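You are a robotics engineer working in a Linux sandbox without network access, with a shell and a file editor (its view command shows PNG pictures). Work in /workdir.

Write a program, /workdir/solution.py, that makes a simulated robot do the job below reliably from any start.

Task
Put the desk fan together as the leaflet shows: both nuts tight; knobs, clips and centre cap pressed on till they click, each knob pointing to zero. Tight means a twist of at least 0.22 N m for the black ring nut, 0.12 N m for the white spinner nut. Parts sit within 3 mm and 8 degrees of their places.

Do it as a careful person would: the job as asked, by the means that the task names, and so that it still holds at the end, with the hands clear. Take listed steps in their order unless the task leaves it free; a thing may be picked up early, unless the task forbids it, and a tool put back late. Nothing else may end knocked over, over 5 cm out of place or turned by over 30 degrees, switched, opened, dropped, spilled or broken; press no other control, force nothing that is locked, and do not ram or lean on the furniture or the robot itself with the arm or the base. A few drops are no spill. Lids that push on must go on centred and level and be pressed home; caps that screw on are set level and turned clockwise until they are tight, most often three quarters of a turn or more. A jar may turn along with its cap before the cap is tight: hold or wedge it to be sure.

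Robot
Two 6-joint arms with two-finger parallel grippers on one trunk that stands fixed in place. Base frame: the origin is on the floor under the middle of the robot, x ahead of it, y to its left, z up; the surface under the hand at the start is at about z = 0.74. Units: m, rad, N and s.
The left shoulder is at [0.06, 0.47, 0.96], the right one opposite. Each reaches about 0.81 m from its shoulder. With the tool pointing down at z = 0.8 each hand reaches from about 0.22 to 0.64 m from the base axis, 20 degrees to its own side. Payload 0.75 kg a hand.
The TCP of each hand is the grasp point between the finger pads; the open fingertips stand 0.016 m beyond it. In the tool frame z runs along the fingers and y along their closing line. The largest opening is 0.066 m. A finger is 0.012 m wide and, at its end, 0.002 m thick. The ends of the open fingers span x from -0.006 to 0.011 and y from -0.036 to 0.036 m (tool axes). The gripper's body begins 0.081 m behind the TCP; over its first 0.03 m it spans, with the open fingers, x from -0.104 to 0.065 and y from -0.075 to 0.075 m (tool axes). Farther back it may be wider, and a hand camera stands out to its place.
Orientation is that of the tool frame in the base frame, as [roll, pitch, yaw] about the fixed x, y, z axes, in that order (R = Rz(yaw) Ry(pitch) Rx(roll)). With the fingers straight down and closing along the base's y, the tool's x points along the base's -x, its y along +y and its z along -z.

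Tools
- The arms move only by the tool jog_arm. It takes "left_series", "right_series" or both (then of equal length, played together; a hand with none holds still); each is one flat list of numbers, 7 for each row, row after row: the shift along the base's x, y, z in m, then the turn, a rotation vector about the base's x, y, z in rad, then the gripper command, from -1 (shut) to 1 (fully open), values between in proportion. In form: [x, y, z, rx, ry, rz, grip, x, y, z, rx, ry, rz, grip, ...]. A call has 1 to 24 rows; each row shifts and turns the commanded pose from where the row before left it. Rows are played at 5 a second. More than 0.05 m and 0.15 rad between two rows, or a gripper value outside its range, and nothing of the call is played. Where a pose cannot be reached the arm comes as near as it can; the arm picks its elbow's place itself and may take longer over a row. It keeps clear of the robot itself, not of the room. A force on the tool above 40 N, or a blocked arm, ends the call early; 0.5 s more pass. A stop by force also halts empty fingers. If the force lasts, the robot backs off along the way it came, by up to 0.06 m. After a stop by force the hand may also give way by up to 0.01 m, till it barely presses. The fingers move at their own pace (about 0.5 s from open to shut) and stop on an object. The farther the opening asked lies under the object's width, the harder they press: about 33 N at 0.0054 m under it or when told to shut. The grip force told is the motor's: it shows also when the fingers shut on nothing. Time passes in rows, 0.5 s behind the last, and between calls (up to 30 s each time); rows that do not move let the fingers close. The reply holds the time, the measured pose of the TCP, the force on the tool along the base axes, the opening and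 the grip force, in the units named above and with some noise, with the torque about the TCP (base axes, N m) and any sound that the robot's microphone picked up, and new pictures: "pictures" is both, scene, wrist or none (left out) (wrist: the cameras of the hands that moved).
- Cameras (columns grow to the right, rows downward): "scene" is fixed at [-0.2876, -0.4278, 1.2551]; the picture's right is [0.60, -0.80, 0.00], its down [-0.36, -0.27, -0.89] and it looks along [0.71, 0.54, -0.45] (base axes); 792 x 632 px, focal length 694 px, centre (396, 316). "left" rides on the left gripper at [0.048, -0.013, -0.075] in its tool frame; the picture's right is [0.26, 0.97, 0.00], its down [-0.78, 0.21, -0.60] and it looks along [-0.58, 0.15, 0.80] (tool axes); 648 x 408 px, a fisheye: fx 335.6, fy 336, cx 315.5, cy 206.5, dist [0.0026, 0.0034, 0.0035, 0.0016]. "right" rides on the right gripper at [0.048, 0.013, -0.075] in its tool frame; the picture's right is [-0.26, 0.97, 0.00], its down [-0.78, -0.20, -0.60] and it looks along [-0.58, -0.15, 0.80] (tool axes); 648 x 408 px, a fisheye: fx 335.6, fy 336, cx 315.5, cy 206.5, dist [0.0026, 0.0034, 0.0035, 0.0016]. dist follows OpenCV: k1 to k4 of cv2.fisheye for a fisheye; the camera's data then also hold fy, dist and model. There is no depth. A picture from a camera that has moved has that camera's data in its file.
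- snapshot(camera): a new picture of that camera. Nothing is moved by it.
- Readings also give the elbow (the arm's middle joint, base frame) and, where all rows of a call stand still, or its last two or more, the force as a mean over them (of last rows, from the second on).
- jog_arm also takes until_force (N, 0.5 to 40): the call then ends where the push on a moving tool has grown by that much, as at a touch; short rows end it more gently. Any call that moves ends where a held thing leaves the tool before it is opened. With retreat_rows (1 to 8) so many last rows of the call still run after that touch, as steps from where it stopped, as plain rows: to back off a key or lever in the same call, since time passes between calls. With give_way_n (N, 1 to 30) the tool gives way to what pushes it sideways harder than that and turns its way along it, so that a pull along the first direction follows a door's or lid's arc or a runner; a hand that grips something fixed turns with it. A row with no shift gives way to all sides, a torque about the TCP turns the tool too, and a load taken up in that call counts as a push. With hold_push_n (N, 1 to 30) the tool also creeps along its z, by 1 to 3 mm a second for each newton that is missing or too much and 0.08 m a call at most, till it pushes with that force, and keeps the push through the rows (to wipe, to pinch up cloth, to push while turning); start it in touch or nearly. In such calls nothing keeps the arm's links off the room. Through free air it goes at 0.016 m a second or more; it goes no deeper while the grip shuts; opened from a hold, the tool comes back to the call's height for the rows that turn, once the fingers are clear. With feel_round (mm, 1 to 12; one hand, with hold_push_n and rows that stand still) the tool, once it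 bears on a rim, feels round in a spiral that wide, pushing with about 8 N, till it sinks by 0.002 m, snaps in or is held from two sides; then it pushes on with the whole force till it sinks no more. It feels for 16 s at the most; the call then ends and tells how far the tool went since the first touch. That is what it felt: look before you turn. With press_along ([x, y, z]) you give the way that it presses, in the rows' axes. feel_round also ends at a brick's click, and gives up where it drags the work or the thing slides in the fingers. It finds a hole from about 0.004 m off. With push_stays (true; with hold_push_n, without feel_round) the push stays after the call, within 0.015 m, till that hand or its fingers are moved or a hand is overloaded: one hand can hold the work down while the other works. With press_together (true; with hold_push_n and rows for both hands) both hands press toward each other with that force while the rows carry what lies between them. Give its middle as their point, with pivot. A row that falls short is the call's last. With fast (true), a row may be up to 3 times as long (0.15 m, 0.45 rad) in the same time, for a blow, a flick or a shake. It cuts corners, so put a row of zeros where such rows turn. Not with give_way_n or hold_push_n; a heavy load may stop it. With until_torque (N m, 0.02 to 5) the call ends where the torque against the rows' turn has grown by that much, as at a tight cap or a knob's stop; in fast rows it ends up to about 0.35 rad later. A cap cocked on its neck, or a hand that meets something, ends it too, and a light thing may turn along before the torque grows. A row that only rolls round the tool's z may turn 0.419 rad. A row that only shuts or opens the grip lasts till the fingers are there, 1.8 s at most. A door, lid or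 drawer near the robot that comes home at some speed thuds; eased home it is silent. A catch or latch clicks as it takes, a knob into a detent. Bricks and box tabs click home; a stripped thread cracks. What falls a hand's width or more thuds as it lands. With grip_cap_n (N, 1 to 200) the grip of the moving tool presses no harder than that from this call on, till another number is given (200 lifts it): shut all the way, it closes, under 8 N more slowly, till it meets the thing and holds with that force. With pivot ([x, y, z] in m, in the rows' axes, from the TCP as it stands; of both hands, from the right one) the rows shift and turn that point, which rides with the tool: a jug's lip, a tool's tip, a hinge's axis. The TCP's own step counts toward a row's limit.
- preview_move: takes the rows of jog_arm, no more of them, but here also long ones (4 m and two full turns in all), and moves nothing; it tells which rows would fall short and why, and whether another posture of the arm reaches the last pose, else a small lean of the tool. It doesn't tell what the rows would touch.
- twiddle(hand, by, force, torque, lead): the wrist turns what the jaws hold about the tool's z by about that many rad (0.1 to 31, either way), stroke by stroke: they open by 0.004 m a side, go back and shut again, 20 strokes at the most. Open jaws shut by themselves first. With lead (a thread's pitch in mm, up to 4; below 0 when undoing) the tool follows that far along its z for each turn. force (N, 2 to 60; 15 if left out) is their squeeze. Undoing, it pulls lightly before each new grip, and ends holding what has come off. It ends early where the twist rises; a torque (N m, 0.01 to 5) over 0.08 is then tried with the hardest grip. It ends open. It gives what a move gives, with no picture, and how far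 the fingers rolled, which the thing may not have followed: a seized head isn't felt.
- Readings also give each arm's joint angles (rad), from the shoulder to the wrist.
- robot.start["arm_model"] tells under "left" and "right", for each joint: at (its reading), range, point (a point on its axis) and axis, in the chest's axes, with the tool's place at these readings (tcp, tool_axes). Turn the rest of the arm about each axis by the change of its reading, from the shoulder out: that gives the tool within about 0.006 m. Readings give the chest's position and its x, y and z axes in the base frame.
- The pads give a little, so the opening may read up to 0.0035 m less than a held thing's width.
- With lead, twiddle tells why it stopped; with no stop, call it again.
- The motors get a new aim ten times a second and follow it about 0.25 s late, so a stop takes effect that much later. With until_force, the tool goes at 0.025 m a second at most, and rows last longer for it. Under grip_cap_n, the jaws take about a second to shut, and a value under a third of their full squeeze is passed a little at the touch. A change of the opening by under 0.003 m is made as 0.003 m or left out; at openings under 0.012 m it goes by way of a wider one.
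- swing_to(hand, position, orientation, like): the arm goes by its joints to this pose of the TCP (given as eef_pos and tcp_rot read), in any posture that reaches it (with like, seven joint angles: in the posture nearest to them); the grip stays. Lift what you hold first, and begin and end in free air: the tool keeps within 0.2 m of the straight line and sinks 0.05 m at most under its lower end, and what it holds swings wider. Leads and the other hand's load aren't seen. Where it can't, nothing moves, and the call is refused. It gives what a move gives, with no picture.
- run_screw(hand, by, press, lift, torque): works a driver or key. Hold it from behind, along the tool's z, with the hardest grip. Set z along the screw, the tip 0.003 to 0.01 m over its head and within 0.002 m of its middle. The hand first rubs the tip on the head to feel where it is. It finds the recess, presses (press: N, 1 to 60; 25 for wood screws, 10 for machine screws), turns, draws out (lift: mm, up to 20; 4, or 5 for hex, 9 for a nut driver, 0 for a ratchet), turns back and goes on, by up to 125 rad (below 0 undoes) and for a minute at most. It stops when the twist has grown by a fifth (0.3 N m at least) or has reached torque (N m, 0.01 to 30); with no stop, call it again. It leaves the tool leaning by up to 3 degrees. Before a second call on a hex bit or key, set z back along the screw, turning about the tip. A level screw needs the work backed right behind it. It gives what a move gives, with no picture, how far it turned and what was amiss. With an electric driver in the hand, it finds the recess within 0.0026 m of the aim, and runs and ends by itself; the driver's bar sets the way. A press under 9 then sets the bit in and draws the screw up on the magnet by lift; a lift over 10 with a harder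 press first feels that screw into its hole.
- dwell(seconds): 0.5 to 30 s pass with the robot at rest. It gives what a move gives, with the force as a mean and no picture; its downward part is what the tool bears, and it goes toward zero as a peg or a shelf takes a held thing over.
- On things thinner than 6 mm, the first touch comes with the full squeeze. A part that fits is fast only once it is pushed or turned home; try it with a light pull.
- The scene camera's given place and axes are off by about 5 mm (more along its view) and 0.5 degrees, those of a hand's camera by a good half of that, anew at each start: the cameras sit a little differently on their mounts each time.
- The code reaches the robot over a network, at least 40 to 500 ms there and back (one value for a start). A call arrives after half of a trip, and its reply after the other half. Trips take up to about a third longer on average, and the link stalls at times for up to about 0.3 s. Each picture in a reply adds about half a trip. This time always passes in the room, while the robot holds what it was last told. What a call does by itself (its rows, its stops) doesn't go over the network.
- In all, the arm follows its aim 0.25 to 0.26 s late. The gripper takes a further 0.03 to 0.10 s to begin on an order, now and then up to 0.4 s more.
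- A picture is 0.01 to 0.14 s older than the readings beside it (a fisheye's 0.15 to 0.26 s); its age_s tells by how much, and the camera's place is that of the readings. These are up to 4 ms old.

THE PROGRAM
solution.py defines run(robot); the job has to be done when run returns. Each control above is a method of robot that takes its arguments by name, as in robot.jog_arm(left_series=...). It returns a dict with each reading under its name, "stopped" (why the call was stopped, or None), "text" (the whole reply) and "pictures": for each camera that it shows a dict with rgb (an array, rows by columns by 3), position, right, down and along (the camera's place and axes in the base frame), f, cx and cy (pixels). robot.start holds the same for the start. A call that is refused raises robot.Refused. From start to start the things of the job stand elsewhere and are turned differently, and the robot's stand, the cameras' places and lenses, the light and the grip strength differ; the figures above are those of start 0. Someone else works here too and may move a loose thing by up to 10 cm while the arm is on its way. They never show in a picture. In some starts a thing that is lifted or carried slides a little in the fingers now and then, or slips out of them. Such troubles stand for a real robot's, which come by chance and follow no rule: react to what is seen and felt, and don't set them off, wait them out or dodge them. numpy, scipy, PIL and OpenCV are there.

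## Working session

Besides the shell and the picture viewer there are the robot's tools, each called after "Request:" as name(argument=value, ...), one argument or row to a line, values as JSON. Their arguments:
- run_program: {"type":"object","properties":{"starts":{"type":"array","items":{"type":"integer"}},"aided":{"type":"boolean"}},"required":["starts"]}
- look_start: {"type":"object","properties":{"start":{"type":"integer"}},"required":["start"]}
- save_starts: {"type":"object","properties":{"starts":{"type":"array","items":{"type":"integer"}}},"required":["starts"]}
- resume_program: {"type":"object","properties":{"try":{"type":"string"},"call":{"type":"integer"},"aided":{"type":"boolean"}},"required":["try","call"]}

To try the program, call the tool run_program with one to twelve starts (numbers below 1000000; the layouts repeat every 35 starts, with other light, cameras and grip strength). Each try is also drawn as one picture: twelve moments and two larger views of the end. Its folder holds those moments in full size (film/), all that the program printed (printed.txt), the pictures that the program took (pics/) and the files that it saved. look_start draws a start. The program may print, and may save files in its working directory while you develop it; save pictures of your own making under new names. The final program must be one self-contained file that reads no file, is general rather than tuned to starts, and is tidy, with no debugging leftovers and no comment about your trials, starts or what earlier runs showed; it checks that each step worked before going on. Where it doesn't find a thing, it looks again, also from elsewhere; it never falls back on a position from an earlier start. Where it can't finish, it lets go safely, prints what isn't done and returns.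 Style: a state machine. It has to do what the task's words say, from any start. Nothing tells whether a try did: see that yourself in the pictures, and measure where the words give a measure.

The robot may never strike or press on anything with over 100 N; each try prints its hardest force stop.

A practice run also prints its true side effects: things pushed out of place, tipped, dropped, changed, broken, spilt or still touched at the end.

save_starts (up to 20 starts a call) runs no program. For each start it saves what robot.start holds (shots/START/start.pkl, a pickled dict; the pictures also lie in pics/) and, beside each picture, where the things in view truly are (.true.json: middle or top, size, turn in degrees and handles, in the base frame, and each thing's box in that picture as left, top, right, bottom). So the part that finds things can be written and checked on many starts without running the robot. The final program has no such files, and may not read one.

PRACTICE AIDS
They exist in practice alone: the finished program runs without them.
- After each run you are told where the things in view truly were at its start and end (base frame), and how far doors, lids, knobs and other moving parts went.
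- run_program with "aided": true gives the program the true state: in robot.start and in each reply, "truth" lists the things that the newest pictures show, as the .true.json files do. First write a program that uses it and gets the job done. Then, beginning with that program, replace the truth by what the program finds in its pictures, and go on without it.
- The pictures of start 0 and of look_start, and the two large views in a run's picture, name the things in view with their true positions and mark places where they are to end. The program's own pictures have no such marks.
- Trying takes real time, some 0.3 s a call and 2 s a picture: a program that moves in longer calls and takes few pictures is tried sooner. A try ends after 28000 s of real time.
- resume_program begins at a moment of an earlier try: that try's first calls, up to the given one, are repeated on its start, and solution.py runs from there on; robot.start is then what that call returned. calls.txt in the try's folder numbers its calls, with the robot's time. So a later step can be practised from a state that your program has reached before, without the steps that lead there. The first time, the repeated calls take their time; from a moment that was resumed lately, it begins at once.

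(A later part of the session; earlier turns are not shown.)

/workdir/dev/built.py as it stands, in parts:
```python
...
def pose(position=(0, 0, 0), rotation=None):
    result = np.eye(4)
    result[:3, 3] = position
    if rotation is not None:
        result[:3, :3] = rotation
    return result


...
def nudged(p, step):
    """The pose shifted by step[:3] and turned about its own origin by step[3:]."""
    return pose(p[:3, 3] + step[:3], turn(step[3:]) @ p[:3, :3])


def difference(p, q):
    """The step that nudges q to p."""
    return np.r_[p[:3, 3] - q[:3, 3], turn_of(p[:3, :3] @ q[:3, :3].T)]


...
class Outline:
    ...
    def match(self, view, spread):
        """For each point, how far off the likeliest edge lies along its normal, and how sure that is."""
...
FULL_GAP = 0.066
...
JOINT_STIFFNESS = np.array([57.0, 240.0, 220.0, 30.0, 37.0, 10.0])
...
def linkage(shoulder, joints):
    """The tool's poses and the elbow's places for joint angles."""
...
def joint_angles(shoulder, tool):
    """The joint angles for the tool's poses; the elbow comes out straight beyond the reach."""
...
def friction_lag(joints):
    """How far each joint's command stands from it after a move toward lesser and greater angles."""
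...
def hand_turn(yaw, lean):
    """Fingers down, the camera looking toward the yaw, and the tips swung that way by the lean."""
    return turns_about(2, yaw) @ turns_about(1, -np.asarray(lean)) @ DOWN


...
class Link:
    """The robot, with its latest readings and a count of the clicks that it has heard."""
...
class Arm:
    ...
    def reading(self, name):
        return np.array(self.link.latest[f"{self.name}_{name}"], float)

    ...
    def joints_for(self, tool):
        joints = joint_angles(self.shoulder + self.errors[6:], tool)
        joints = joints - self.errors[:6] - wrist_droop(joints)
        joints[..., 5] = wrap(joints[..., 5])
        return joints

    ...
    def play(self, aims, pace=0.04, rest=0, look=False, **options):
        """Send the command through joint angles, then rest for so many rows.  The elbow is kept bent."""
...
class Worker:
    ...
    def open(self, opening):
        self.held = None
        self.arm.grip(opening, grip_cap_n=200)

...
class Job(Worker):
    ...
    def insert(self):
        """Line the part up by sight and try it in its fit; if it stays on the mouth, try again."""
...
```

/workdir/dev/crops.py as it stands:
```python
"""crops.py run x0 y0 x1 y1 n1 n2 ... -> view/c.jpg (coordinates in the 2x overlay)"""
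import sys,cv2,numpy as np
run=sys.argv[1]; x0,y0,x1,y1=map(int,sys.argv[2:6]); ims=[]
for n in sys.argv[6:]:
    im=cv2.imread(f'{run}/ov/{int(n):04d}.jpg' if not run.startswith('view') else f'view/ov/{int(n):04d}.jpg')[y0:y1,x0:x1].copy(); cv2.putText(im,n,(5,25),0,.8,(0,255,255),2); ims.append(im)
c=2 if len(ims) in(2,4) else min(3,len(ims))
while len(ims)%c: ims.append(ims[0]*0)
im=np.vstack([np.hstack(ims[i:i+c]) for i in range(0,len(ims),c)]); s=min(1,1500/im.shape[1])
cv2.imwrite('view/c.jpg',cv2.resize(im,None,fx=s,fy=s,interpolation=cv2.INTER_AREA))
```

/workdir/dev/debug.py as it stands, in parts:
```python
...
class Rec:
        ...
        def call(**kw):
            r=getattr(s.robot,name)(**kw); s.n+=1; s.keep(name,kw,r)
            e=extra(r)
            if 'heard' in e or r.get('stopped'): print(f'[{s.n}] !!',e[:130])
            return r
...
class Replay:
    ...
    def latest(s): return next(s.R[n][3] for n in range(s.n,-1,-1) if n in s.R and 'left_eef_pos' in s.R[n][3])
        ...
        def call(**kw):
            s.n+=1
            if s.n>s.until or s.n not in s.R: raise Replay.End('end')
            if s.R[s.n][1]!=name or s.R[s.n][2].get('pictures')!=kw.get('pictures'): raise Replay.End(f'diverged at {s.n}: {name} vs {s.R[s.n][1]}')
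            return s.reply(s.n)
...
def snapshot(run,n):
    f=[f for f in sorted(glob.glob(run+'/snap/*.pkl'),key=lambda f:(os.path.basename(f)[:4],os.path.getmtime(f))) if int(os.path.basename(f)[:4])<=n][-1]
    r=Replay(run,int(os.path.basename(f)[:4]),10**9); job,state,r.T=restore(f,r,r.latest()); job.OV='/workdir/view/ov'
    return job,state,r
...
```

View /workdir/view/c.jpg

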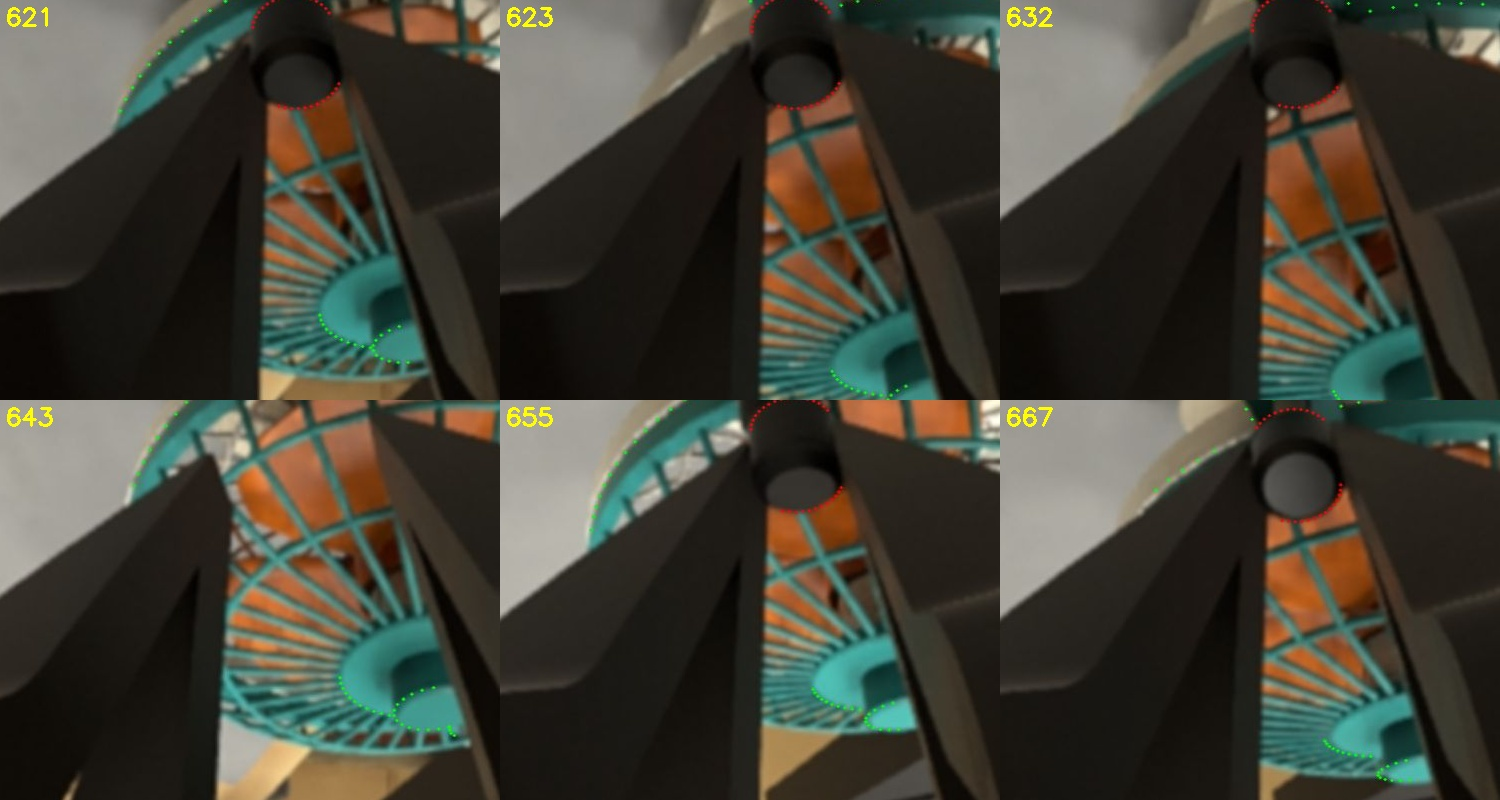

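```bash
cd /workdir; python dev/crops.py runs/039_start100 380 60 880 400 621 623 632 643 655 667
```

```text
(no output)
```

View /workdir/view/c.jpg

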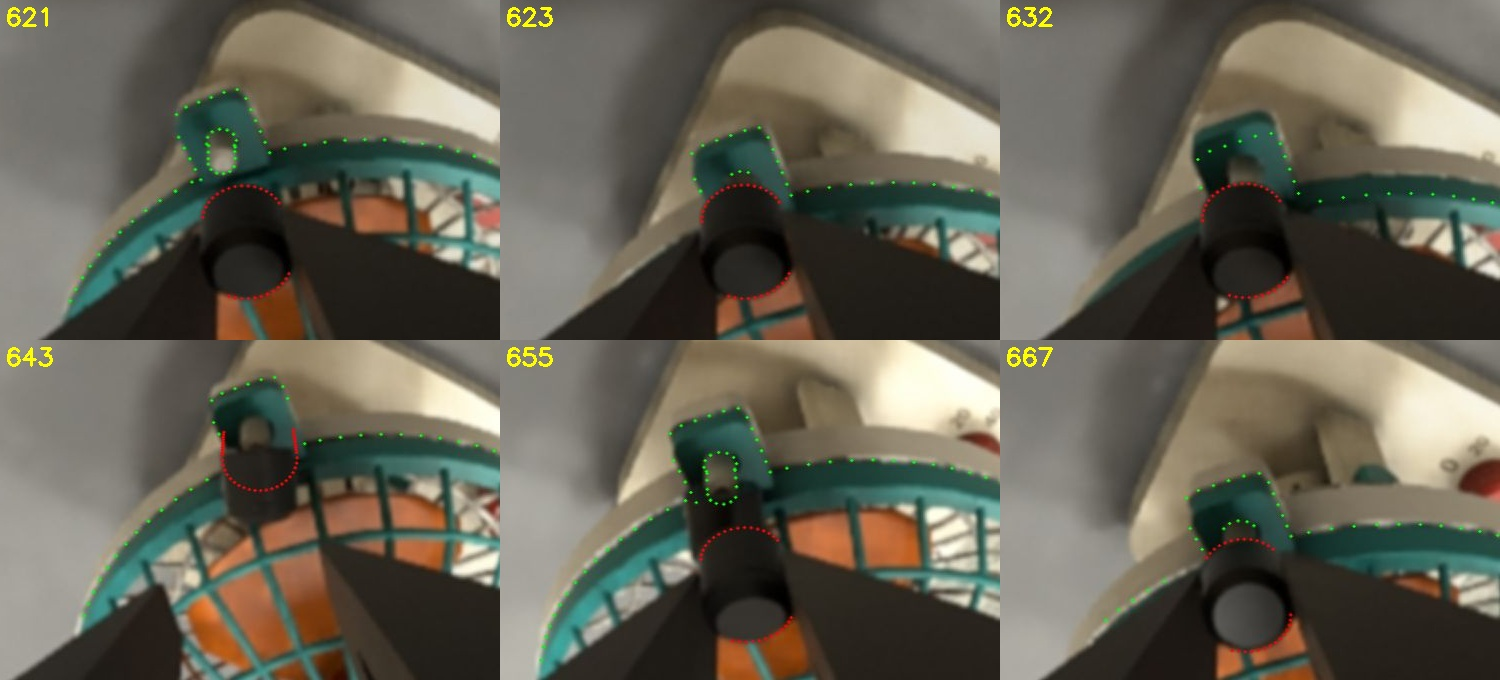

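```bash
cd /workdir; cat > dev/probes.py <<'E'
import sys,glob,re
for d in sorted(glob.glob('/workdir/runs/%s_*'%sys.argv[1])):
    L=open(d+'/log.txt').read().split('\n'); k=''; last=0
    for i,l in enumerate(L):
        if 'PLAN' in l: k=l.split()[1][:3]
        m=re.match(r'\[(\d+)\]',l)
        if ' aimed ' in l and (len(sys.argv)<3 or k in sys.argv[2:]):
            n=int(m.group(1)); prev=int(re.match(r'\[(\d+)\]',L[i-1]).group(1))
            a=re.search(r'aimed \[(.*?)\]',l).group(1).split()[:3]; t=re.search(r'TRUE-seat (.*)',l)
            p=L[i+1].split('probed ')[1].split()[0] if 'probed' in L[i+1] else '?'
            nxt=next((x for x in L[i+1:i+6] if 'part-seat' in x),'')
            ps=re.search(r'sup (\S+).*part-seat \[(.*?)\]',nxt)
            t2=re.search(r'TRUE-seat (.*)',nxt)
            print(d[-3:],n,k,f'{n-prev}mv aim',*a,'| T',' '.join(t.group(1).split()) if t else '','| short',p,'| after',ps and ps.group(1),*(ps.group(2).split() if ps else []),'| T',' '.join(t2.group(1).split()) if t2 else '')
E
python dev/probes.py 039 whi tea tim | cut -c1-175
```

```text
100 174 tim 7mv aim -0.2 -1.5 2.2 | T [-1.4 -1. 10.5] yaw -1 tilt 2 | short 1.0 | after 0.57/320 1.3 -1. 3.9 -0.3 -0.1 -0.1 | T [-0.4 -1. 3.5] yaw -1 tilt 2
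100 205 whi 3mv aim -0.2 -0.3 4.1 | T [-0.9 -0.1 9.7] yaw 1 tilt 0 | short 2.5 | after 0.58/250 -0.6 -0.8 5.4 -2.8 -0.7 -0.1 | T [-0.9 -0.1 4.7] yaw -0 tilt 3
100 213 whi 3mv aim 0.3 -0.3 3.1 | T [0.1 0.9 7.7] yaw 1 tilt 1 | short 0.9 | after 0.56/243 -0.1 0. 1.3 -1.3 -0.7 3.2 | T [-0.9 0.9 0.7] yaw -0 tilt 2
100 543 tea 7mv aim 1.4 0.9 2.8 | T [ 2. 1.2 14.7] yaw -0 tilt 0 | short 6.4 | after 0.45/160 1.7 1.8 12.8 0.4 -0.4 -0.2 | T [ 2. 2.2 12.7] yaw -0 tilt 0
100 556 tea 6mv aim 0.3 0.3 4.5 | T [ 1. 1.2 16.7] yaw -0 tilt 0 | short 6.2 | after 0.48/158 1.2 2.6 12.7 0.5 -0.5 0.2 | T [ 2. 3.2 12.7] yaw 1 tilt 0
100 571 tea 7mv aim 0. -2.1 0.6 | T [ 1. -0.8 12.7] yaw -1 tilt 1 | short -2.2 | after 0.56/91 0.1 -1.3 4.3 0.2 -0.4 -0.1 | T [ 0. -0.8 4.7] yaw -0 tilt 0
101 190 tim 1mv aim 0. 0.6 4.3 | T [-0.9 1.8 12.5] yaw -1 tilt 2 | short 5.1 | after 0.61/302 1.6 0.5 8.2 0.4 -1.1 0.3 | T [0.1 0.8 7.5] yaw 0 tilt 3
101 201 tim 5mv aim 0.2 0.5 2.7 | T [-0.9 0.8 12.5] yaw -1 tilt 5 | short 5.6 | after 0.57/308 0.6 -1.5 9.1 0.1 -0.2 0.3 | T [-0.2 -1.8 9.5] yaw 1 tilt 5
101 208 tim 1mv aim 0.3 0.5 2.1 | T [-1.2 0.2 11.5] yaw 1 tilt 5 | short 1.5 | after 0.61/276 1.9 0.2 4.4 0.4 -0.6 0. | T [ 0.1 -0.2 5.5] yaw 0 tilt 5
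101 251 whi 7mv aim -0.3 -1.6 3.9 | T [-0.6 -1.2 9.7] yaw -0 tilt 0 | short 3.1 | after 0.58/264 -0.8 -2.9 6.2 -3.3 -0.5 -0.4 | T [-0.6 -1.2 5.7] yaw -1 tilt 3
101 263 whi 7mv aim -0.4 -0.8 3.3 | T [-0.6 -0.2 7.7] yaw -1 tilt 1 | short 3.8 | after 0.54/271 0.1 -2.7 5.8 -2. -0.1 -0.9 | T [ 0.4 -1.2 5.7] yaw -1 tilt 2
101 277 whi 7mv aim -0. 0.5 3.2 | T [0.4 0.8 7.7] yaw 1 tilt 1 | short 3.1 | after 0.57/263 -0.5 -2. 5.7 -2.1 -0.2 1.8 | T [-0.6 -0.2 5.7] yaw 1 tilt 2
101 290 whi 7mv aim -1.8 1.1 1.4 | T [-1.6 0.8 5.7] yaw 1 tilt 1 | short 3.1 | after 0.55/254 -1.3 -0.7 5.4 -1.7 -1.1 1. | T [-1.6 0.8 4.7] yaw 1 tilt 2
101 297 whi 1mv aim 1. -0.3 3.7 | T [1.4 0.8 8.7] yaw -0 tilt 0 | short -0.9 | after 0.53/244 0.8 -0.7 1.1 -1.3 0.1 -0.4 | T [ 0.4 -0.2 0.7] yaw -0 tilt 1
102 291 tim 2mv aim -0.1 -0.5 1.7 | T [-0.9 0.2 10.5] yaw -4 tilt 5 | short 5.7 | after 0.70/163 1.7 -1. 8.7 0.3 -1.1 0.3 | T [ 0.1 -0.8 8.5] yaw -4 tilt 5
102 300 tim 4mv aim 0.1 0.3 2.6 | T [-0.9 0.2 11.5] yaw -4 tilt 5 | short -1.2 | after 0.70/156 2. -2.6 0.8 -0.6 -2.9 2. | T [ 0.1 -0.8 1.5] yaw -4 tilt 4
102 309 tim 3mv aim -0.4 0.1 2.7 | T [-1.9 1.2 12.5] yaw -7 tilt 7 | short 6.3 | after 0.71/159 1.3 -1.3 0.8 -0.9 -2.6 0.8 | T [0.1 0.2 0.5] yaw -7 tilt 1
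102 383 whi 5mv aim -0.2 0.3 3. | T [0.1 1.3 7.7] yaw -0 tilt 1 | short 2.7 | after 0.52/272 1.4 -1.2 5.9 -2.9 -0.5 -1.1 | T [1.1 1.3 5.7] yaw -1 tilt 3
102 395 whi 7mv aim -1.2 2.1 2.9 | T [-0.9 2.3 6.7] yaw 2 tilt 1 | short 1.0 | after 0.56/239 0.3 -0.3 0.9 -0.6 -0.5 -0.9 | T [0.1 0.3 0.7] yaw 1 tilt 1
103 308 tim 7mv aim 0.1 -0.3 4.7 | T [-0.9 0.6 12.5] yaw 0 tilt 2 | short -0.3 | after 0.63/267 0.5 -0.5 2.5 -0.5 -0.4 -0.2 | T [ 0.1 -0.4 1.5] yaw 0 tilt 2
103 333 whi 3mv aim 0.1 -0. 2.1 | T [-0.1 0.1 6.7] yaw 0 tilt 0 | short 0.9 | after 0.64/426 0.5 -0.6 0.5 -0.1 -0.7 0.2 | T [-1.1 0.1 0.7] yaw 0 tilt 1
104 330 tim 7mv aim 0.7 -0.2 4.3 | T [-0.2 0.1 12.5] yaw 0 tilt 2 | short -0.1 | after 0.61/260 0.3 -0.1 3.2 -0.7 0.2 -0.1 | T [-0.2 0.1 2.5] yaw 0 tilt 2
104 366 whi 7mv aim -1. 0.6 2.5 | T [-2.8 1.3 8.7] yaw -0 tilt 1 | short 2.8 | after 0.66/388 0.4 1.3 4.9 -0.5 -2.3 0.5 | T [-2.8 1.3 5.7] yaw 1 tilt 3
104 372 whi 1mv aim 0.2 -0.1 1.6 | T [-1.8 0.3 6.7] yaw 1 tilt 0 | short 2.7 | after 0.65/398 0.6 -0.9 5. 0.4 -2.2 0.2 | T [-1.8 -0.7 5.7] yaw 1 tilt 3
104 384 whi 7mv aim 1.4 -1.6 3.7 | T [-0.8 -0.7 7.7] yaw -0 tilt 0 | short 3.5 | after 0.64/421 3. -1.7 5.1 0.1 -2.3 0.8 | T [ 0.2 -1.7 5.7] yaw 2 tilt 3
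104 393 whi 4mv aim -0.6 1. 4.5 | T [-1.8 1.3 9.7] yaw -0 tilt 1 | short 2.9 | after 0.66/384 0.6 0.8 4.8 -0.2 -2.7 0.4 | T [-2.8 1.3 5.7] yaw 1 tilt 3
104 402 whi 3mv aim -0. -1.4 4. | T [-0.8 -0.7 9.7] yaw -0 tilt 0 | short 3.4 | after 0.62/411 0.6 -2.7 5.5 -0.1 -1.8 0.3 | T [-1.8 -2.7 5.7] yaw 1 tilt 2
104 414 whi 6mv aim 0.5 -0.1 4.4 | T [-0.8 0.3 10.7] yaw -0 tilt 1 | short 0.6 | after 0.64/367 0.4 -0.7 1.7 -0.4 -0.9 -0.2 | T [-0.8 -0.7 1.7] yaw -0 tilt 1
105 276 tim 1mv aim 0.4 0. 2.8 | T [ 0.1 0.4 10.5] yaw 0 tilt 2 | short 0.1 | after 0.64/272 0.8 0.4 3.3 0.3 -0.2 -0.3 | T [0.1 0.4 2.5] yaw 0 tilt 2
105 327 whi 3mv aim 0.2 0.3 1.5 | T [-1. 0.8 6.7] yaw -0 tilt 0 | short 1.5 | after 0.65/416 -0.4 -0.9 3.5 -0.6 -2.1 -0.2 | T [-3. -0.2 4.7] yaw -1 tilt 3
105 334 whi 1mv aim -0.4 0.1 3.4 | T [-2. -0.2 8.7] yaw -1 tilt 0 | short 3.2 | after 0.67/436 1.3 0.9 5.2 -0.6 -2.1 -0.3 | T [-1. 1.8 5.7] yaw -0 tilt 3
105 346 whi 7mv aim 0.2 0.6 3.7 | T [-2. 0.8 8.7] yaw -1 tilt 0 | short 1.2 | after 0.64/421 0.3 -0.3 3.9 -0.9 -2.6 -0.1 | T [-2. 0.8 3.7] yaw -0 tilt 3
105 355 whi 5mv aim -0.5 1. 2.9 | T [-1. 0.8 6.7] yaw -0 tilt 1 | short 0.7 | after 0.66/412 0.9 -0.6 0.3 0.2 0. -3.2 | T [ 0. -0.2 0.7] yaw -0 tilt 0
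106 202 tim 2mv aim -0. -0.4 3.3 | T [-0.9 0.8 12.5] yaw -1 tilt 2 | short 0.6 | after 0.63/283 0.6 -0.1 4.2 -0.7 0.1 -0.5 | T [0.1 0.8 3.5] yaw -1 tilt 2
106 236 whi 7mv aim 1. -1.7 7.1 | T [ 0.2 -1.1 12.7] yaw -0 tilt 1 | short 0.1 | after 0.63/425 1.1 -0.6 0.9 0.2 -0.9 0.4 | T [ 0.2 -0.1 0.7] yaw -0 tilt 1
107 261 tim 3mv aim 0.3 0.1 2.2 | T [ 0.3 -0.7 10.5] yaw 1 tilt 1 | short 0.8 | after 0.59/280 0.7 1. 3.4 0.6 -0.3 -0.3 | T [0.3 0.3 2.5] yaw 1 tilt 1
107 294 whi 3mv aim 0.1 -0.1 3.9 | T [1. 1.8 9.7] yaw -0 tilt 0 | short 1.6 | after 0.48/128 1. -0.2 4.5 -0.7 1.9 -0.5 | T [2. 1.8 4.7] yaw -0 tilt 2
107 306 whi 7mv aim 1.8 -1. 2.5 | T [ 2. -0.2 7.7] yaw 2 tilt 0 | short 1.8 | after 0.52/128 0.9 -2.4 4.7 -0.5 3. 0.2 | T [ 3. -0.2 5.7] yaw 1 tilt 4
107 316 whi 5mv aim 0.1 -0. 3.4 | T [1. 1.8 8.7] yaw 1 tilt 1 | short 0.1 | after 0.50/136 -0.7 -1.2 -0.2 -0.4 0.5 0.7 | T [1. 0.8 0.7] yaw -0 tilt 2
```

```bash
cd /workdir; cat > dev/t_joint.py <<'E'
import sys; sys.path.insert(0,'/workdir/dev')
from debug import *
run,a,b=sys.argv[1],int(sys.argv[2]),int(sys.argv[3])
job,state,r=snapshot(run,a)
np.set_printoptions(precision=1,suppress=True,linewidth=250,floatmode='fixed')
arm=job.arm; T=linkage(arm.shoulder,arm.aim)[0]; q0=arm.joints; c0=arm.aim
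f=lambda v:' '.join(f'{x:6.1f}' for x in v)
print(arm.joints, 'band',f(np.ptp(friction_lag(q0),axis=0)*500))
for n in range(r.n+1,b+1):
    _,c,kw,d=r.R[n]
    if 'left_eef_pos' not in d or arm.name+'_series' not in kw: continue
    job.link.latest=d
    rows=np.array(kw[arm.name+'_series']).reshape(-1,7)
    for row in rows: T=nudged(T,row[:6])
    c=joint_angles(arm.shoulder,T); q=arm.joints
    J=np.array([difference(t,linkage(arm.shoulder,q)[0]) for t in linkage(arm.shoulder,q+1e-6*np.eye(6))[0]]).T/1e-6
    tau=-J.T@np.r_[arm.reading('contact_force'),arm.reading('torque')]
    if n>=a: print(n,len(rows),'dcmd',f((c-c0)*1e3),'| dq',f((q-q0)*1e3),'| lag-mid',f((c-arm.neutral)*1e3),'| tau/K',f(tau/JOINT_STIFFNESS*1e3))
    q0,c0=q,c
E
python dev/t_joint.py runs/039_start100 621 632;  python dev/t_joint.py runs/039_start101 243 298
```

```text
[ 0.8  0.8  0.8  0.2  1.5 -1.4] band    2.0   16.7    7.0    3.0    3.2    2.4
622 4 dcmd   -8.5   64.6  -39.2   13.7   14.7  -26.0 | dq   -6.8   46.2  -37.2    8.9   13.6  -27.6 | lag-mid   -1.4    9.9   -1.3    3.2   -0.1    0.5 | tau/K   -8.1   -6.3  -14.7    5.7  -67.8   -4.0
624 3 dcmd    5.1    6.9    0.1    3.7   -8.0    6.7 | dq    1.9    2.7    3.0    5.1  -13.7    5.3 | lag-mid    1.8   14.2   -4.2    1.8    5.6    2.0 | tau/K    4.3    2.5   -0.4    5.9  -14.3    4.0
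625 3 dcmd    0.0   -0.0    0.0   -7.9    9.1   -5.7 | dq    0.2   -0.0    1.4   -2.4    3.7   -3.8 | lag-mid    1.6   14.2   -5.6   -3.8   11.0    0.1 | tau/K   -4.9    5.3    5.2  -10.1   12.3   -1.4
626 3 dcmd   -0.0    0.0   -0.0    0.0    0.6    5.7 | dq   -0.2    2.2   -1.5   -0.6    8.5   -0.2 | lag-mid    1.8   11.9   -4.1   -3.1    3.1    6.1 | tau/K   -8.7   -4.2  -10.9    2.4  -51.4   -2.0
627 4 dcmd   -0.0  -33.3   -3.9    7.2   -5.0    1.1 | dq   -0.2   -3.1  -10.1    3.4   -4.2    3.9 | lag-mid    2.0  -18.3    2.0    0.6    2.3    3.3 | tau/K   19.6    4.1   17.7    5.9   96.7    2.6
628 4 dcmd    0.0   35.1   17.6   -6.9    7.5   -5.7 | dq    0.6    8.7    8.0   -4.1   10.2   -6.0 | lag-mid    1.4    8.1   11.7   -2.2   -0.4    3.6 | tau/K   -0.0    2.6   -1.8   -1.5  -18.3   -2.3
629 4 dcmd    0.0  -37.3   -0.7    7.2   -9.9    7.0 | dq   -0.4    1.5   -7.4    1.8    2.6    5.5 | lag-mid    1.8  -30.7   18.3    3.1  -12.9    5.2 | tau/K    6.8   -6.0    1.0    8.5   29.4    3.0
630 3 dcmd    0.0   -4.2    3.1   -0.0   -5.1    0.0 | dq    0.3   -4.6    4.4    1.4   -4.3    1.1 | lag-mid    1.6  -30.3   17.0    1.7  -13.7    4.1 | tau/K    2.3   -6.2   -1.6    5.8   12.2   -0.2
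631 8 dcmd   -0.0   37.5   21.2    0.1  -20.5   -7.4 | dq   -2.6   -8.0   31.4    9.6  -34.9   -3.2 | lag-mid    4.2   15.1    6.8   -7.8    0.8   -0.1 | tau/K    9.4   23.9   21.7   -7.8   45.0   -2.3
[-1.0  0.5  1.2  0.1  1.4 -1.1] band    2.0   15.1    7.0    3.0    3.2    2.4
243 4 dcmd   -0.0  -31.1    7.0    0.0   -5.9    2.7 | dq   -0.1   -4.8   11.5    0.2   -9.7    8.2 | lag-mid   -1.4  -12.9   16.2   -2.2  -11.0    2.2 | tau/K    2.9    0.2   14.4   -2.6   64.8   -1.9
245 4 dcmd    6.2   35.7    5.7   -3.3  -13.9   14.8 | dq    0.7    7.8    5.7   -1.6  -15.7    9.0 | lag-mid    4.0   15.0   16.1   -3.9   -9.2    8.0 | tau/K    4.3    6.4    4.7    1.5    0.0    1.2
246 3 dcmd   -0.0    0.0    0.0   10.5    8.4   -0.1 | dq    1.3    1.0    7.0    6.3   -1.6    5.6 | lag-mid    2.7   14.0    9.1    0.3    0.7    2.3 | tau/K    2.6   -1.4   -6.7    2.1  -24.7    2.6
247 4 dcmd    0.0  -31.2  -12.6  -12.2    0.1   -2.5 | dq    3.0   -0.3  -11.5   -7.4    7.3    2.5 | lag-mid   -0.3  -16.9    8.1   -4.5   -6.5   -2.7 | tau/K    2.2   -9.4   -5.3   -0.3    5.4   -2.7
248 3 dcmd    0.0    0.0    0.0   -4.4    4.8    0.0 | dq   -0.2   -2.4   -1.0   -0.1    1.4   -2.9 | lag-mid   -0.1  -14.5    9.1   -8.8   -3.1    0.3 | tau/K   -3.8   -3.8    7.1   -6.6   44.7   -3.4
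249 3 dcmd   -3.0    0.2   16.8   -0.0  -13.3    0.0 | dq    0.0   -5.6   12.0   -5.9   -8.6   -2.6 | lag-mid   -3.1   -8.7   13.8   -2.9   -7.8    2.9 | tau/K    6.1   -2.7    9.1   -1.9   52.4    0.1
250 3 dcmd   -1.1   29.4  -16.6    8.4    7.5    2.8 | dq   -0.8    3.0   -1.2    5.2    0.8    4.4 | lag-mid   -3.4   17.6   -1.5    0.3   -1.1    1.4 | tau/K  -15.9   -4.1  -13.7   -5.0  -52.0    2.9
251 3 dcmd    0.0   -0.0    0.0   -7.9   -9.3    0.1 | dq   -0.7    3.5   -5.7   -5.2   -0.7   -0.8 | lag-mid   -2.7   14.2    4.1   -2.4   -9.6    2.3 | tau/K    5.4   -3.3  -13.3    4.0  -54.5   -2.3
252 6 dcmd   -0.0   13.2   25.0   -0.0  -25.3    0.0 | dq    0.9    3.2   19.6   -1.3  -28.7    1.4 | lag-mid   -3.6   24.1    9.5   -1.0   -6.2    0.9 | tau/K  -14.2   15.0    9.1   -8.2   -2.2    0.6
254 10 dcmd   -0.0  -51.6  -27.8    0.0   35.7   -0.1 | dq   -1.7  -15.5  -13.6    3.0   27.3   -0.4 | lag-mid   -1.9  -12.0   -4.7   -4.0    2.2    1.2 | tau/K    4.8  -10.1   -4.1    5.3   12.5    5.0
255 4 dcmd  -10.1   44.7  -18.9   25.3   26.7  -42.0 | dq  -10.9   18.6  -26.2   24.1   33.4  -43.5 | lag-mid   -1.0   14.3    2.7   -2.8   -4.5    2.7 | tau/K   -2.0   -5.6  -15.3    6.6  -54.5   -0.4
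257 3 dcmd   13.6    0.3   23.0  -17.7  -22.6   49.3 | dq   11.0    1.1   12.8  -14.9  -18.4   43.3 | lag-mid    1.6   13.5   12.9   -5.5   -8.7    8.7 | tau/K   -3.6    0.2   -4.6   -3.7  -20.7   -0.8
258 3 dcmd   -0.0    0.0   -0.0    0.0   -3.2    2.6 | dq    0.3   -0.1    2.5   -0.9   -4.8    6.4 | lag-mid    1.2   13.6   10.3   -4.6   -7.0    4.9 | tau/K   -1.5    4.4    5.5   -2.5    9.6    3.1
259 4 dcmd    0.0  -30.1  -14.6    6.5   11.0   -6.8 | dq    1.9   -2.1   -3.6   -0.2    5.7    0.4 | lag-mid   -0.7  -14.4   -0.7    2.0   -1.8   -2.3 | tau/K    7.2   -9.2   -3.2    7.1   13.5   -1.4
260 3 dcmd    0.0    0.0    0.0  -10.4   -0.0    0.1 | dq   -0.5   -0.2   -2.1   -6.1    2.2   -1.3 | lag-mid   -0.1  -14.2    1.5   -2.2   -4.0   -1.0 | tau/K    6.7   -8.0   -0.7    1.1   19.1   -4.7
261 3 dcmd   -0.0    0.0   -0.0    8.5    0.0    6.5 | dq    0.2   -5.2    0.4    5.3   -2.9    3.8 | lag-mid   -0.4   -9.0    1.1    0.9   -1.1    1.8 | tau/K    6.7   -4.8    5.3    6.0   36.0    5.2
262 4 dcmd   -4.3   31.0   -0.4    3.5    0.1   -9.6 | dq   -2.5    8.8   -4.3    6.3    3.0   -6.9 | lag-mid   -2.1   13.3    4.9   -1.9   -4.0   -0.9 | tau/K   -7.6   -2.0   -8.7    0.6  -35.3    4.4
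263 3 dcmd    0.0    0.0    0.0   -7.2    5.6    0.0 | dq    0.4    0.0   -0.5   -7.5    2.0    0.9 | lag-mid   -2.5   13.3    5.4   -1.6   -0.4   -1.8 | tau/K   -0.2   -0.4   -3.5   -2.0  -13.3   -2.9
264 5 dcmd   -0.0   11.6   22.4    0.0  -31.4    0.0 | dq   -0.1    6.8    8.3    1.8  -21.5   -0.2 | lag-mid   -2.4   18.0   19.5   -3.3  -10.3   -1.6 | tau/K    4.3   10.6    5.6    3.9   -6.0   -0.8
266 10 dcmd    0.0  -46.8  -39.2    0.0   41.5   -0.1 | dq   -0.2  -14.3  -14.2    0.6   26.7    0.2 | lag-mid   -2.2  -14.5   -5.4   -3.9    4.5   -1.8 | tau/K   -0.0  -11.1   -5.1    1.8   12.0    0.6
267 3 dcmd   -8.6   -3.2   30.9   18.4  -14.9  -39.5 | dq   -7.5   -3.3   10.4   16.8   -3.3  -41.4 | lag-mid   -3.3  -14.3   15.0   -2.4   -7.1    0.1 | tau/K   -2.5   -0.9   13.7   -4.0   68.7    0.8
268 3 dcmd   -0.0    0.0    0.0   -9.8    8.8    7.4 | dq   -1.0   -1.2    7.1   -7.0    0.1    6.8 | lag-mid   -2.4  -13.2    7.9   -5.2    1.7    0.7 | tau/K    3.0   -4.8    2.9   -1.9   31.2   -2.3
269 3 dcmd    0.0   -0.0   -0.0    8.6  -14.1   -8.2 | dq    0.0    0.0   -1.1   -0.7   -7.3   -0.8 | lag-mid   -2.4  -13.2    9.0    4.1   -5.1   -6.7 | tau/K    5.0   -3.0    5.4    0.4   31.0   -3.4
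271 4 dcmd    5.6   33.8    7.0  -10.2   -4.7    0.1 | dq   -0.6   -0.4   12.6    1.5  -11.1  -16.2 | lag-mid    3.8   21.0    3.3   -7.6    1.3    9.6 | tau/K   -3.1    4.3    3.2   -4.1   -0.8   -1.8
272 3 dcmd   -0.0    0.0   -0.0   10.4   -8.2    6.0 | dq    0.9    4.5   -0.1    6.2   -4.7    7.3 | lag-mid    2.9   16.5    3.3   -3.3   -2.2    8.3 | tau/K   -2.7    0.8   -2.5    1.4  -17.9    4.9
273 3 dcmd    1.5   -0.1  -19.2  -14.1   18.0    6.1 | dq    0.8    2.1  -13.9  -12.8   16.8   10.3 | lag-mid    3.7   14.4   -1.8   -4.6   -1.0    4.1 | tau/K   -7.3   -3.5  -14.3   -3.4  -56.1   -0.6
274 3 dcmd    0.0   -0.0    0.0   10.0   -0.0   -7.6 | dq    2.8    2.0   -4.5    6.9    2.9   -4.3 | lag-mid    0.9   12.4    2.7   -1.6   -3.8    0.8 | tau/K    9.7   -1.3   -2.4    7.4  -10.7    0.2
275 3 dcmd   -0.0    0.0   -0.0  -12.6    0.0    9.5 | dq    0.6    1.5   -1.4   -8.8   -3.9    3.5 | lag-mid    0.3   11.0    4.1   -5.4    0.1    6.9 | tau/K    6.2   -1.8   -3.5    2.0   -9.0    1.1
276 3 dcmd   -0.0    0.0    0.0    0.0    7.7    1.7 | dq   -0.8   -0.5    0.3    2.6    7.3    5.4 | lag-mid    1.1   11.4    3.8   -8.0    0.6    3.1 | tau/K    2.1    0.5   -0.5    0.9   -1.7    2.4
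277 3 dcmd    0.0   -0.0    0.0   -0.0   -0.0   -7.6 | dq    0.9   -0.2    0.6   -2.3    0.1   -5.3 | lag-mid    0.2   11.7    3.2   -5.7    0.4    0.8 | tau/K   -6.9   -4.6   -7.8   -4.1  -21.7   -4.8
278 6 dcmd   -0.0   16.9   21.2   -0.0  -29.9    0.1 | dq    1.0    5.6   13.2   -6.4  -23.4    1.3 | lag-mid   -0.8   23.0   11.2    0.6   -6.1   -0.4 | tau/K   -2.4   10.9    5.1   -0.4   -9.6   -0.8
280 10 dcmd    0.0  -48.2  -33.7   -0.0   39.2   -0.2 | dq   -0.5  -16.3  -12.1    1.1   27.8   -2.4 | lag-mid   -0.3   -9.0  -10.3   -0.5    5.2    1.9 | tau/K    7.0  -11.1   -5.9    6.1    7.8   -4.6
281 4 dcmd   -4.7   35.3    1.5   11.7    0.2   -4.1 | dq   -0.4    5.6   -1.5   10.7    1.2   -4.1 | lag-mid   -4.6   20.7   -7.3    0.6    4.3    1.8 | tau/K  -11.6   -2.2   -9.6   -1.1  -37.7    4.3
282 3 dcmd   -0.0    0.0   -0.0  -12.5  -13.1   11.5 | dq   -2.9    2.3    0.9   -5.8   -8.4    3.6 | lag-mid   -1.7   18.5   -8.2   -6.1   -0.4    9.7 | tau/K   -1.8   -0.6   -6.0   -2.7  -30.3    1.4
284 3 dcmd   -5.2    0.1   22.7   13.8   -7.4  -21.3 | dq   -2.6    0.3    7.1    6.3   -6.4   -6.4 | lag-mid   -4.3   18.2    7.3    1.4   -1.4   -5.3 | tau/K   -3.9    4.3    4.0   -3.5    2.9   -0.8
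285 3 dcmd    0.0   -0.0    0.0   -8.1   -0.0   -1.5 | dq   -2.4    3.0   -0.3   -0.1    2.3   -4.5 | lag-mid   -1.9   15.3    7.6   -6.7   -3.7   -2.2 | tau/K    1.1    1.3   -1.9    1.0  -12.1   -0.5
286 4 dcmd   -0.0  -29.9    0.4    8.4   -0.8   -3.3 | dq   -0.4   -1.1    2.7    0.0   -1.1   -4.5 | lag-mid   -1.6  -13.5    5.3    1.6   -3.4   -1.0 | tau/K   -6.6   -6.8    2.9   -4.9   36.3    0.3
287 3 dcmd    0.0   -1.3  -13.6    0.9   -0.0   -0.0 | dq    0.1   -8.8   -3.9   -0.1   -6.1    1.1 | lag-mid   -1.7   -6.0   -4.3    2.6    2.7   -2.1 | tau/K    3.4   -2.7    8.8   -0.9   46.1   -0.5
288 4 dcmd    0.0   34.0   14.1    0.8    6.4    0.0 | dq    0.4    3.7    7.8    6.7    4.2   -0.8 | lag-mid   -2.1   24.2    2.0   -3.4    4.9   -1.3 | tau/K   -1.6    3.7    3.0    0.4    5.3    2.1
289 3 dcmd    0.0   -0.0   -0.0   -6.7  -12.6    0.1 | dq   -0.5    2.0    4.0   -6.7   -8.2   -1.9 | lag-mid   -1.6   22.2   -2.1   -3.3    0.5    0.7 | tau/K   -5.5    5.4    2.7   -8.0   -4.4   -1.8
290 3 dcmd   -0.0   -0.1  -16.9    6.0   14.6    4.7 | dq   -0.1    0.9   -6.4    5.7   10.3    1.6 | lag-mid   -1.5   21.2  -12.6   -3.0    4.7    3.8 | tau/K  -12.6   -2.8  -10.1   -1.3  -38.9    5.0
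291 5 dcmd   -0.0   10.1   26.9   -0.0  -25.5    0.1 | dq    0.0    3.3   10.3    0.7  -18.0   -1.7 | lag-mid   -1.5   28.0    4.0   -3.7   -2.8    5.6 | tau/K   -6.3   12.0    8.4   -5.6    3.5    1.5
293 10 dcmd   -0.0  -48.6  -33.5    0.1   39.8   -0.2 | dq   -0.2  -11.7  -15.9   -1.0   27.4    3.0 | lag-mid   -1.3   -8.9  -13.5   -2.6    9.6    2.4 | tau/K    2.9   -7.6   -1.3    3.8   19.0    2.5
294 3 dcmd   -0.0    0.0   -0.1    8.0  -16.0   10.0 | dq   -0.4   -1.1   -4.3    7.6   -8.2   10.4 | lag-mid   -0.9   -7.7   -9.3   -2.2    1.7    2.0 | tau/K    7.6   -7.2   -0.3    7.9   18.1    2.6
295 4 dcmd    8.1   44.4  -14.5  -20.8   25.6    9.6 | dq    8.1   16.4  -15.2  -20.1   18.7    8.8 | lag-mid   -0.9   20.4   -8.6   -3.0    8.7    2.8 | tau/K    2.4   -2.4   -9.3    1.7  -37.9   -3.9
297 3 dcmd    6.3  -32.7   27.1   -4.0  -24.7   20.8 | dq    7.9   -0.5    6.0   -6.8  -10.0   26.4 | lag-mid   -2.5  -11.8   12.5   -0.2   -6.0   -2.8 | tau/K   10.6    0.6   13.2    1.2   59.0    0.3
298 8 dcmd    0.0   43.0   10.6   -0.1  -21.9    0.1 | dq    0.3   13.5   12.8   -0.2  -23.7    0.2 | lag-mid   -2.8   17.7   10.1   -0.1   -4.2   -2.9 | tau/K   10.5   13.0    9.9    7.4    7.3   -1.0
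```

```bash
cd /workdir; ls -t dev | head -40; cat dev/t_settle.py; ls runs | head -60 | tr '\n' ' '
```

```text
t_joint.py
probes.py
t_lash.py
t_nut.py
__pycache__
sumup.py
built.py
t_plan.py
ed.py
debug.py
crops.py
t_wrench.py
x_stir.py
t_settle.py
build.py
t_why.py
t_hole.py
t_crop.py
t_find.py
t_map.py
t_cal.py
t_scene.py
xp.py
sv.py
trace.py
stiff.py
off2.py
off.py
g_prop2.py
g_prop.py
g_small.py
g_small0.py
g_parts.py
id2.py
id1.py
ba2.py
ba1.py
g_stand3.py
data.py
g_finger.py
import sys; sys.path.insert(0,'/workdir/dev')
import debug
from debug import *
run,a,b=sys.argv[1],int(sys.argv[2]),int(sys.argv[3])
job,state,r=debug.snapshot(run,a); r.until=b
for k in('note','seen','enter','planned'): setattr(Debug,k,lambda *a,**k:None)
f0=Arm.follow
def follow(s,path,free=True,**o):
    q=s.joints; T=s.tool; ah=s.aim-q; aims,ways=s.lead(path); rep=f0(s,path,free,**o); q2=s.joints
    print(r.n,'want',(path[-1]-q)*1e3,'got',(q2-q)*1e3,'ahead',(aims[-1]-q2)*1e3,'xyz err',(s.tool-s.tool_at(path[-1]))[:3,3]*1e3)
    return rep
Arm.follow=follow
s0=Arm.settle
def settle(s,*a,**k):
    print('settle',np.array(friction_lag(s.joints)[0])*1e3,np.array(friction_lag(s.joints)[1])*1e3,'q',np.round(s.joints,2).tolist()); s0(s,*a,**k)
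Arm.settle=settle
try: job.run(getattr(job,state))
except Replay.End as e: print(e)
002_start1 004_start13 005_start16 005_start2 006_start15 006_start16 007_start14 007_start24 007_start28 007_start7 008_start14 008_start7 009_start18 009_start24 010_start18 010_start24 011_start24 012_start24 013_start24 014_start24 015_start24 016_start24 017_start24 018_start24 019_start24 020_start24 021_start24 022_start24 023_start24 024_start24 025_start24 026_start24 026_start3 027_start24 028_start24 029_start24 030_start24 031_start24 032_start24 033_start24 034_start0 034_start12 034_start14 034_start18 034_start2 034_start22 034_start25 034_start30 034_start32 034_start33 034_start4 034_start7 035_start24 035_start7 036_start24 037_start24 038_start24 039_start100 039_start101 039_start102 
```

```bash
cd /workdir; cat dev/x_stir.py; cat dev/xp.py | head -40; cat > dev/x_creep.py <<'E'
"""single-joint steps and what the readings do afterwards"""
import sys; sys.path.insert(0,'/workdir/dev')
from debug import *
def run(robot):
    link=Link(robot); arm=Arm(link,'right'); arm.opening=FULL_GAP
    log=[]
    def rec(tag): log.append((tag,link.latest['time_s'],arm.aim.copy(),arm.joints,arm.reading('contact_force'),arm.reading('torque')))
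    arm.play([arm.joints_for(pose((0.37,-0.03,0.97),hand_turn(0.9,0)))],rest=3); rec('start')
    for j,big,small in ((2,30,4),(4,20,2),(1,50,8),(0,12,1.5),(3,20,2)):
        e=np.eye(6)[j]*1e-3
        for sign in (1,-1):
            arm.play([arm.aim+e*big*sign],rest=0); rec(f'j{j} big {sign}')
            for k in range(4): link.call('dwell',seconds=0.5 if k<3 else 3); rec('  wait')
        for sign in (1,-1,1):
            for k in range(7): arm.play([arm.aim+e*small*sign],rest=1); rec(f'j{j} small {sign}')
    pickle.dump(log,open('log.pkl','wb'))
E
cp solution.py /tmp/sol_prev.py; cat > solution.py <<'E'
import sys; sys.path.insert(0,'/workdir/dev')
from x_creep import run
E
```

```text
import sys; sys.path.insert(0,'/workdir/dev')
from debug import *
def trial(robot,snap,configs,reps):
    j=resumed(robot,snap); a=j.arm; seat=SEATS[j.kind]; j.seen=lambda *a:None
    lever=0.12 if j.kind in GUARDS else 0.02; res={c:[] for c in configs}
    for rep in range(reps):
        for c in configs:
            radius,turns,depth=c
            try:
                a.settle(j.at_height(seat.mouth+8*MM),j.held,2*MM,3*MM,lever); j.find_both(a.look())
                a.settle(j.at_height(seat.mouth+3*MM),j.held,1.0*MM,1.5*MM,lever); m=j.off_seat(a.tool@j.held)
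                drop=j.height_of(a.tool@j.held)-seat.mouth+depth*MM
                if radius: a.stir(-drop*j.fan.pose[:3,2],j.held,radius*MM,turns)
                else: j.lower(seat.mouth-depth*MM)
                F=a.reading('contact_force')[2]; h0=j.held; j.find_both(a.look()); e=j.off_seat(a.tool@j.held)
                ok=e[2]<seat.mouth-seat.end-2.5*MM
                res[c].append(f"{'OK' if ok else '--'}({m[0]*1e3:.1f},{m[1]*1e3:.1f}|{(e[2]-seat.mouth+seat.end)*1e3:.1f},F{F:.0f},t{norm(difference(j.held,h0)[3:])/DEG:.0f})")
                a.move(raised(a.tool,14*MM),free=False,pace=.005,rest=1); j.find_both(a.look())
            except Setback as s: res[c].append(str(s)[:30]); a.move(raised(a.tool,10*MM),free=False,pace=.005,rest=1)
    for c in configs: print(c,*res[c])
    print(j.truth())
"""experiment harness (aided)"""
import sys; sys.path.insert(0,'/workdir/dev'); sys.path.insert(0,'/workdir/src')
from base import Rec, extra, truth, load
from f_arm import *
from scipy.optimize import least_squares
import pickle, os
np.set_printoptions(precision=2,suppress=True,linewidth=200)
NAMES={'stand':('desk fan stand',(0,-22,72)),'white guard':('small white guard',(0,0,24.5)),'teal guard':('small teal guard',(0,0,22)),'propeller':('small orange propeller',(5.5,1.5,10)),
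 'spacer':('hub spacer',(0,0,4.2)),'speed knob':('black speed knob',(0,0,8)),'timer knob':('red timer knob',(0,0,8)),'ring nut':('black ring nut',(0,0,5)),'spinner nut':('white spinner nut',(0,0,7.3)),'clip':('rim clip',(0,0,6.3)),'cap':('centre cap',(0,0,7))}
BODIES={k.name:k.body for k in(STAND,SPEED_KNOB,TIMER_KNOB,WHITE_GUARD,RING_NUT,SPACER,PROPELLER,SPINNER_NUT,TEAL_GUARD,CLIP,CAP)}; BODIES['cap']=CAP.body
U=np.array([1e3]*3+[57.3]*3)
class X:
    def __init__(s,robot):
        s.robot=Rec(robot)
        if len(robot.start.get('pictures') or {})<3:
            d=pickle.load(open(f'/workdir/shots/{start_no()%35}/start.pkl','rb')); d.pop('truth',None); robot.start=s.robot.start={**d,**robot.start,'pictures':d['pictures']}
        s.link=Link(s.robot); s.arms={h:Arm(s.link,h) for h in('left','right')}; s.T={}; s.note(robot.start)
        call=s.link.call
        def c(control,**kw):
            r=call(control,**kw); s.note(r); return r
        s.link.call=c
    def note(s,r):
        for k,(n,c) in NAMES.items():
            t=truth(r,n)
            if t: s.T[k]=t
    def tp(s,k,i=0):
        t=s.T[k][i]; R=rot_z(t['yaw']*DEG); return pose(np.array(t['centre'])-R@np.array(NAMES[k][1])*MM,R)
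    def say(s,a,t='',*keys):
        r=s.link.latest; T=a.tool
        print(f"[{s.robot.n}] {t} t={r['time_s']} p={T[:3,3]*1e3} F={r[a.name+'_contact_force']} M={r[a.name+'_torque']} gap={a.gap*1e3:.1f} gf={r[a.name+'_gripper_force']} {extra(r)}")
        for k in keys: print('     ',k,[(t['centre'],t['yaw'],t['tilt']) for t in s.T[k]])
    def tt(s,a,*keys):
        s.link.call('snapshot',camera=a.name); print('     ',*[(k,[(t['centre'],t['yaw'],t['tilt']) for t in s.T[k]]) for k in keys])
    def travel(s,a,target,z=0.985,**kw):
        def raised_(T):
            T=T.copy(); T[2,3]=max(T[2,3],z)
            for i in range(60):
                if a.joints_for(T)[2]>JOINT_RANGE[0,2]+0.05: break
                T[:2,3]-=unit(T[:2,3]-a.shoulder[:2])*0.003
            return T
```

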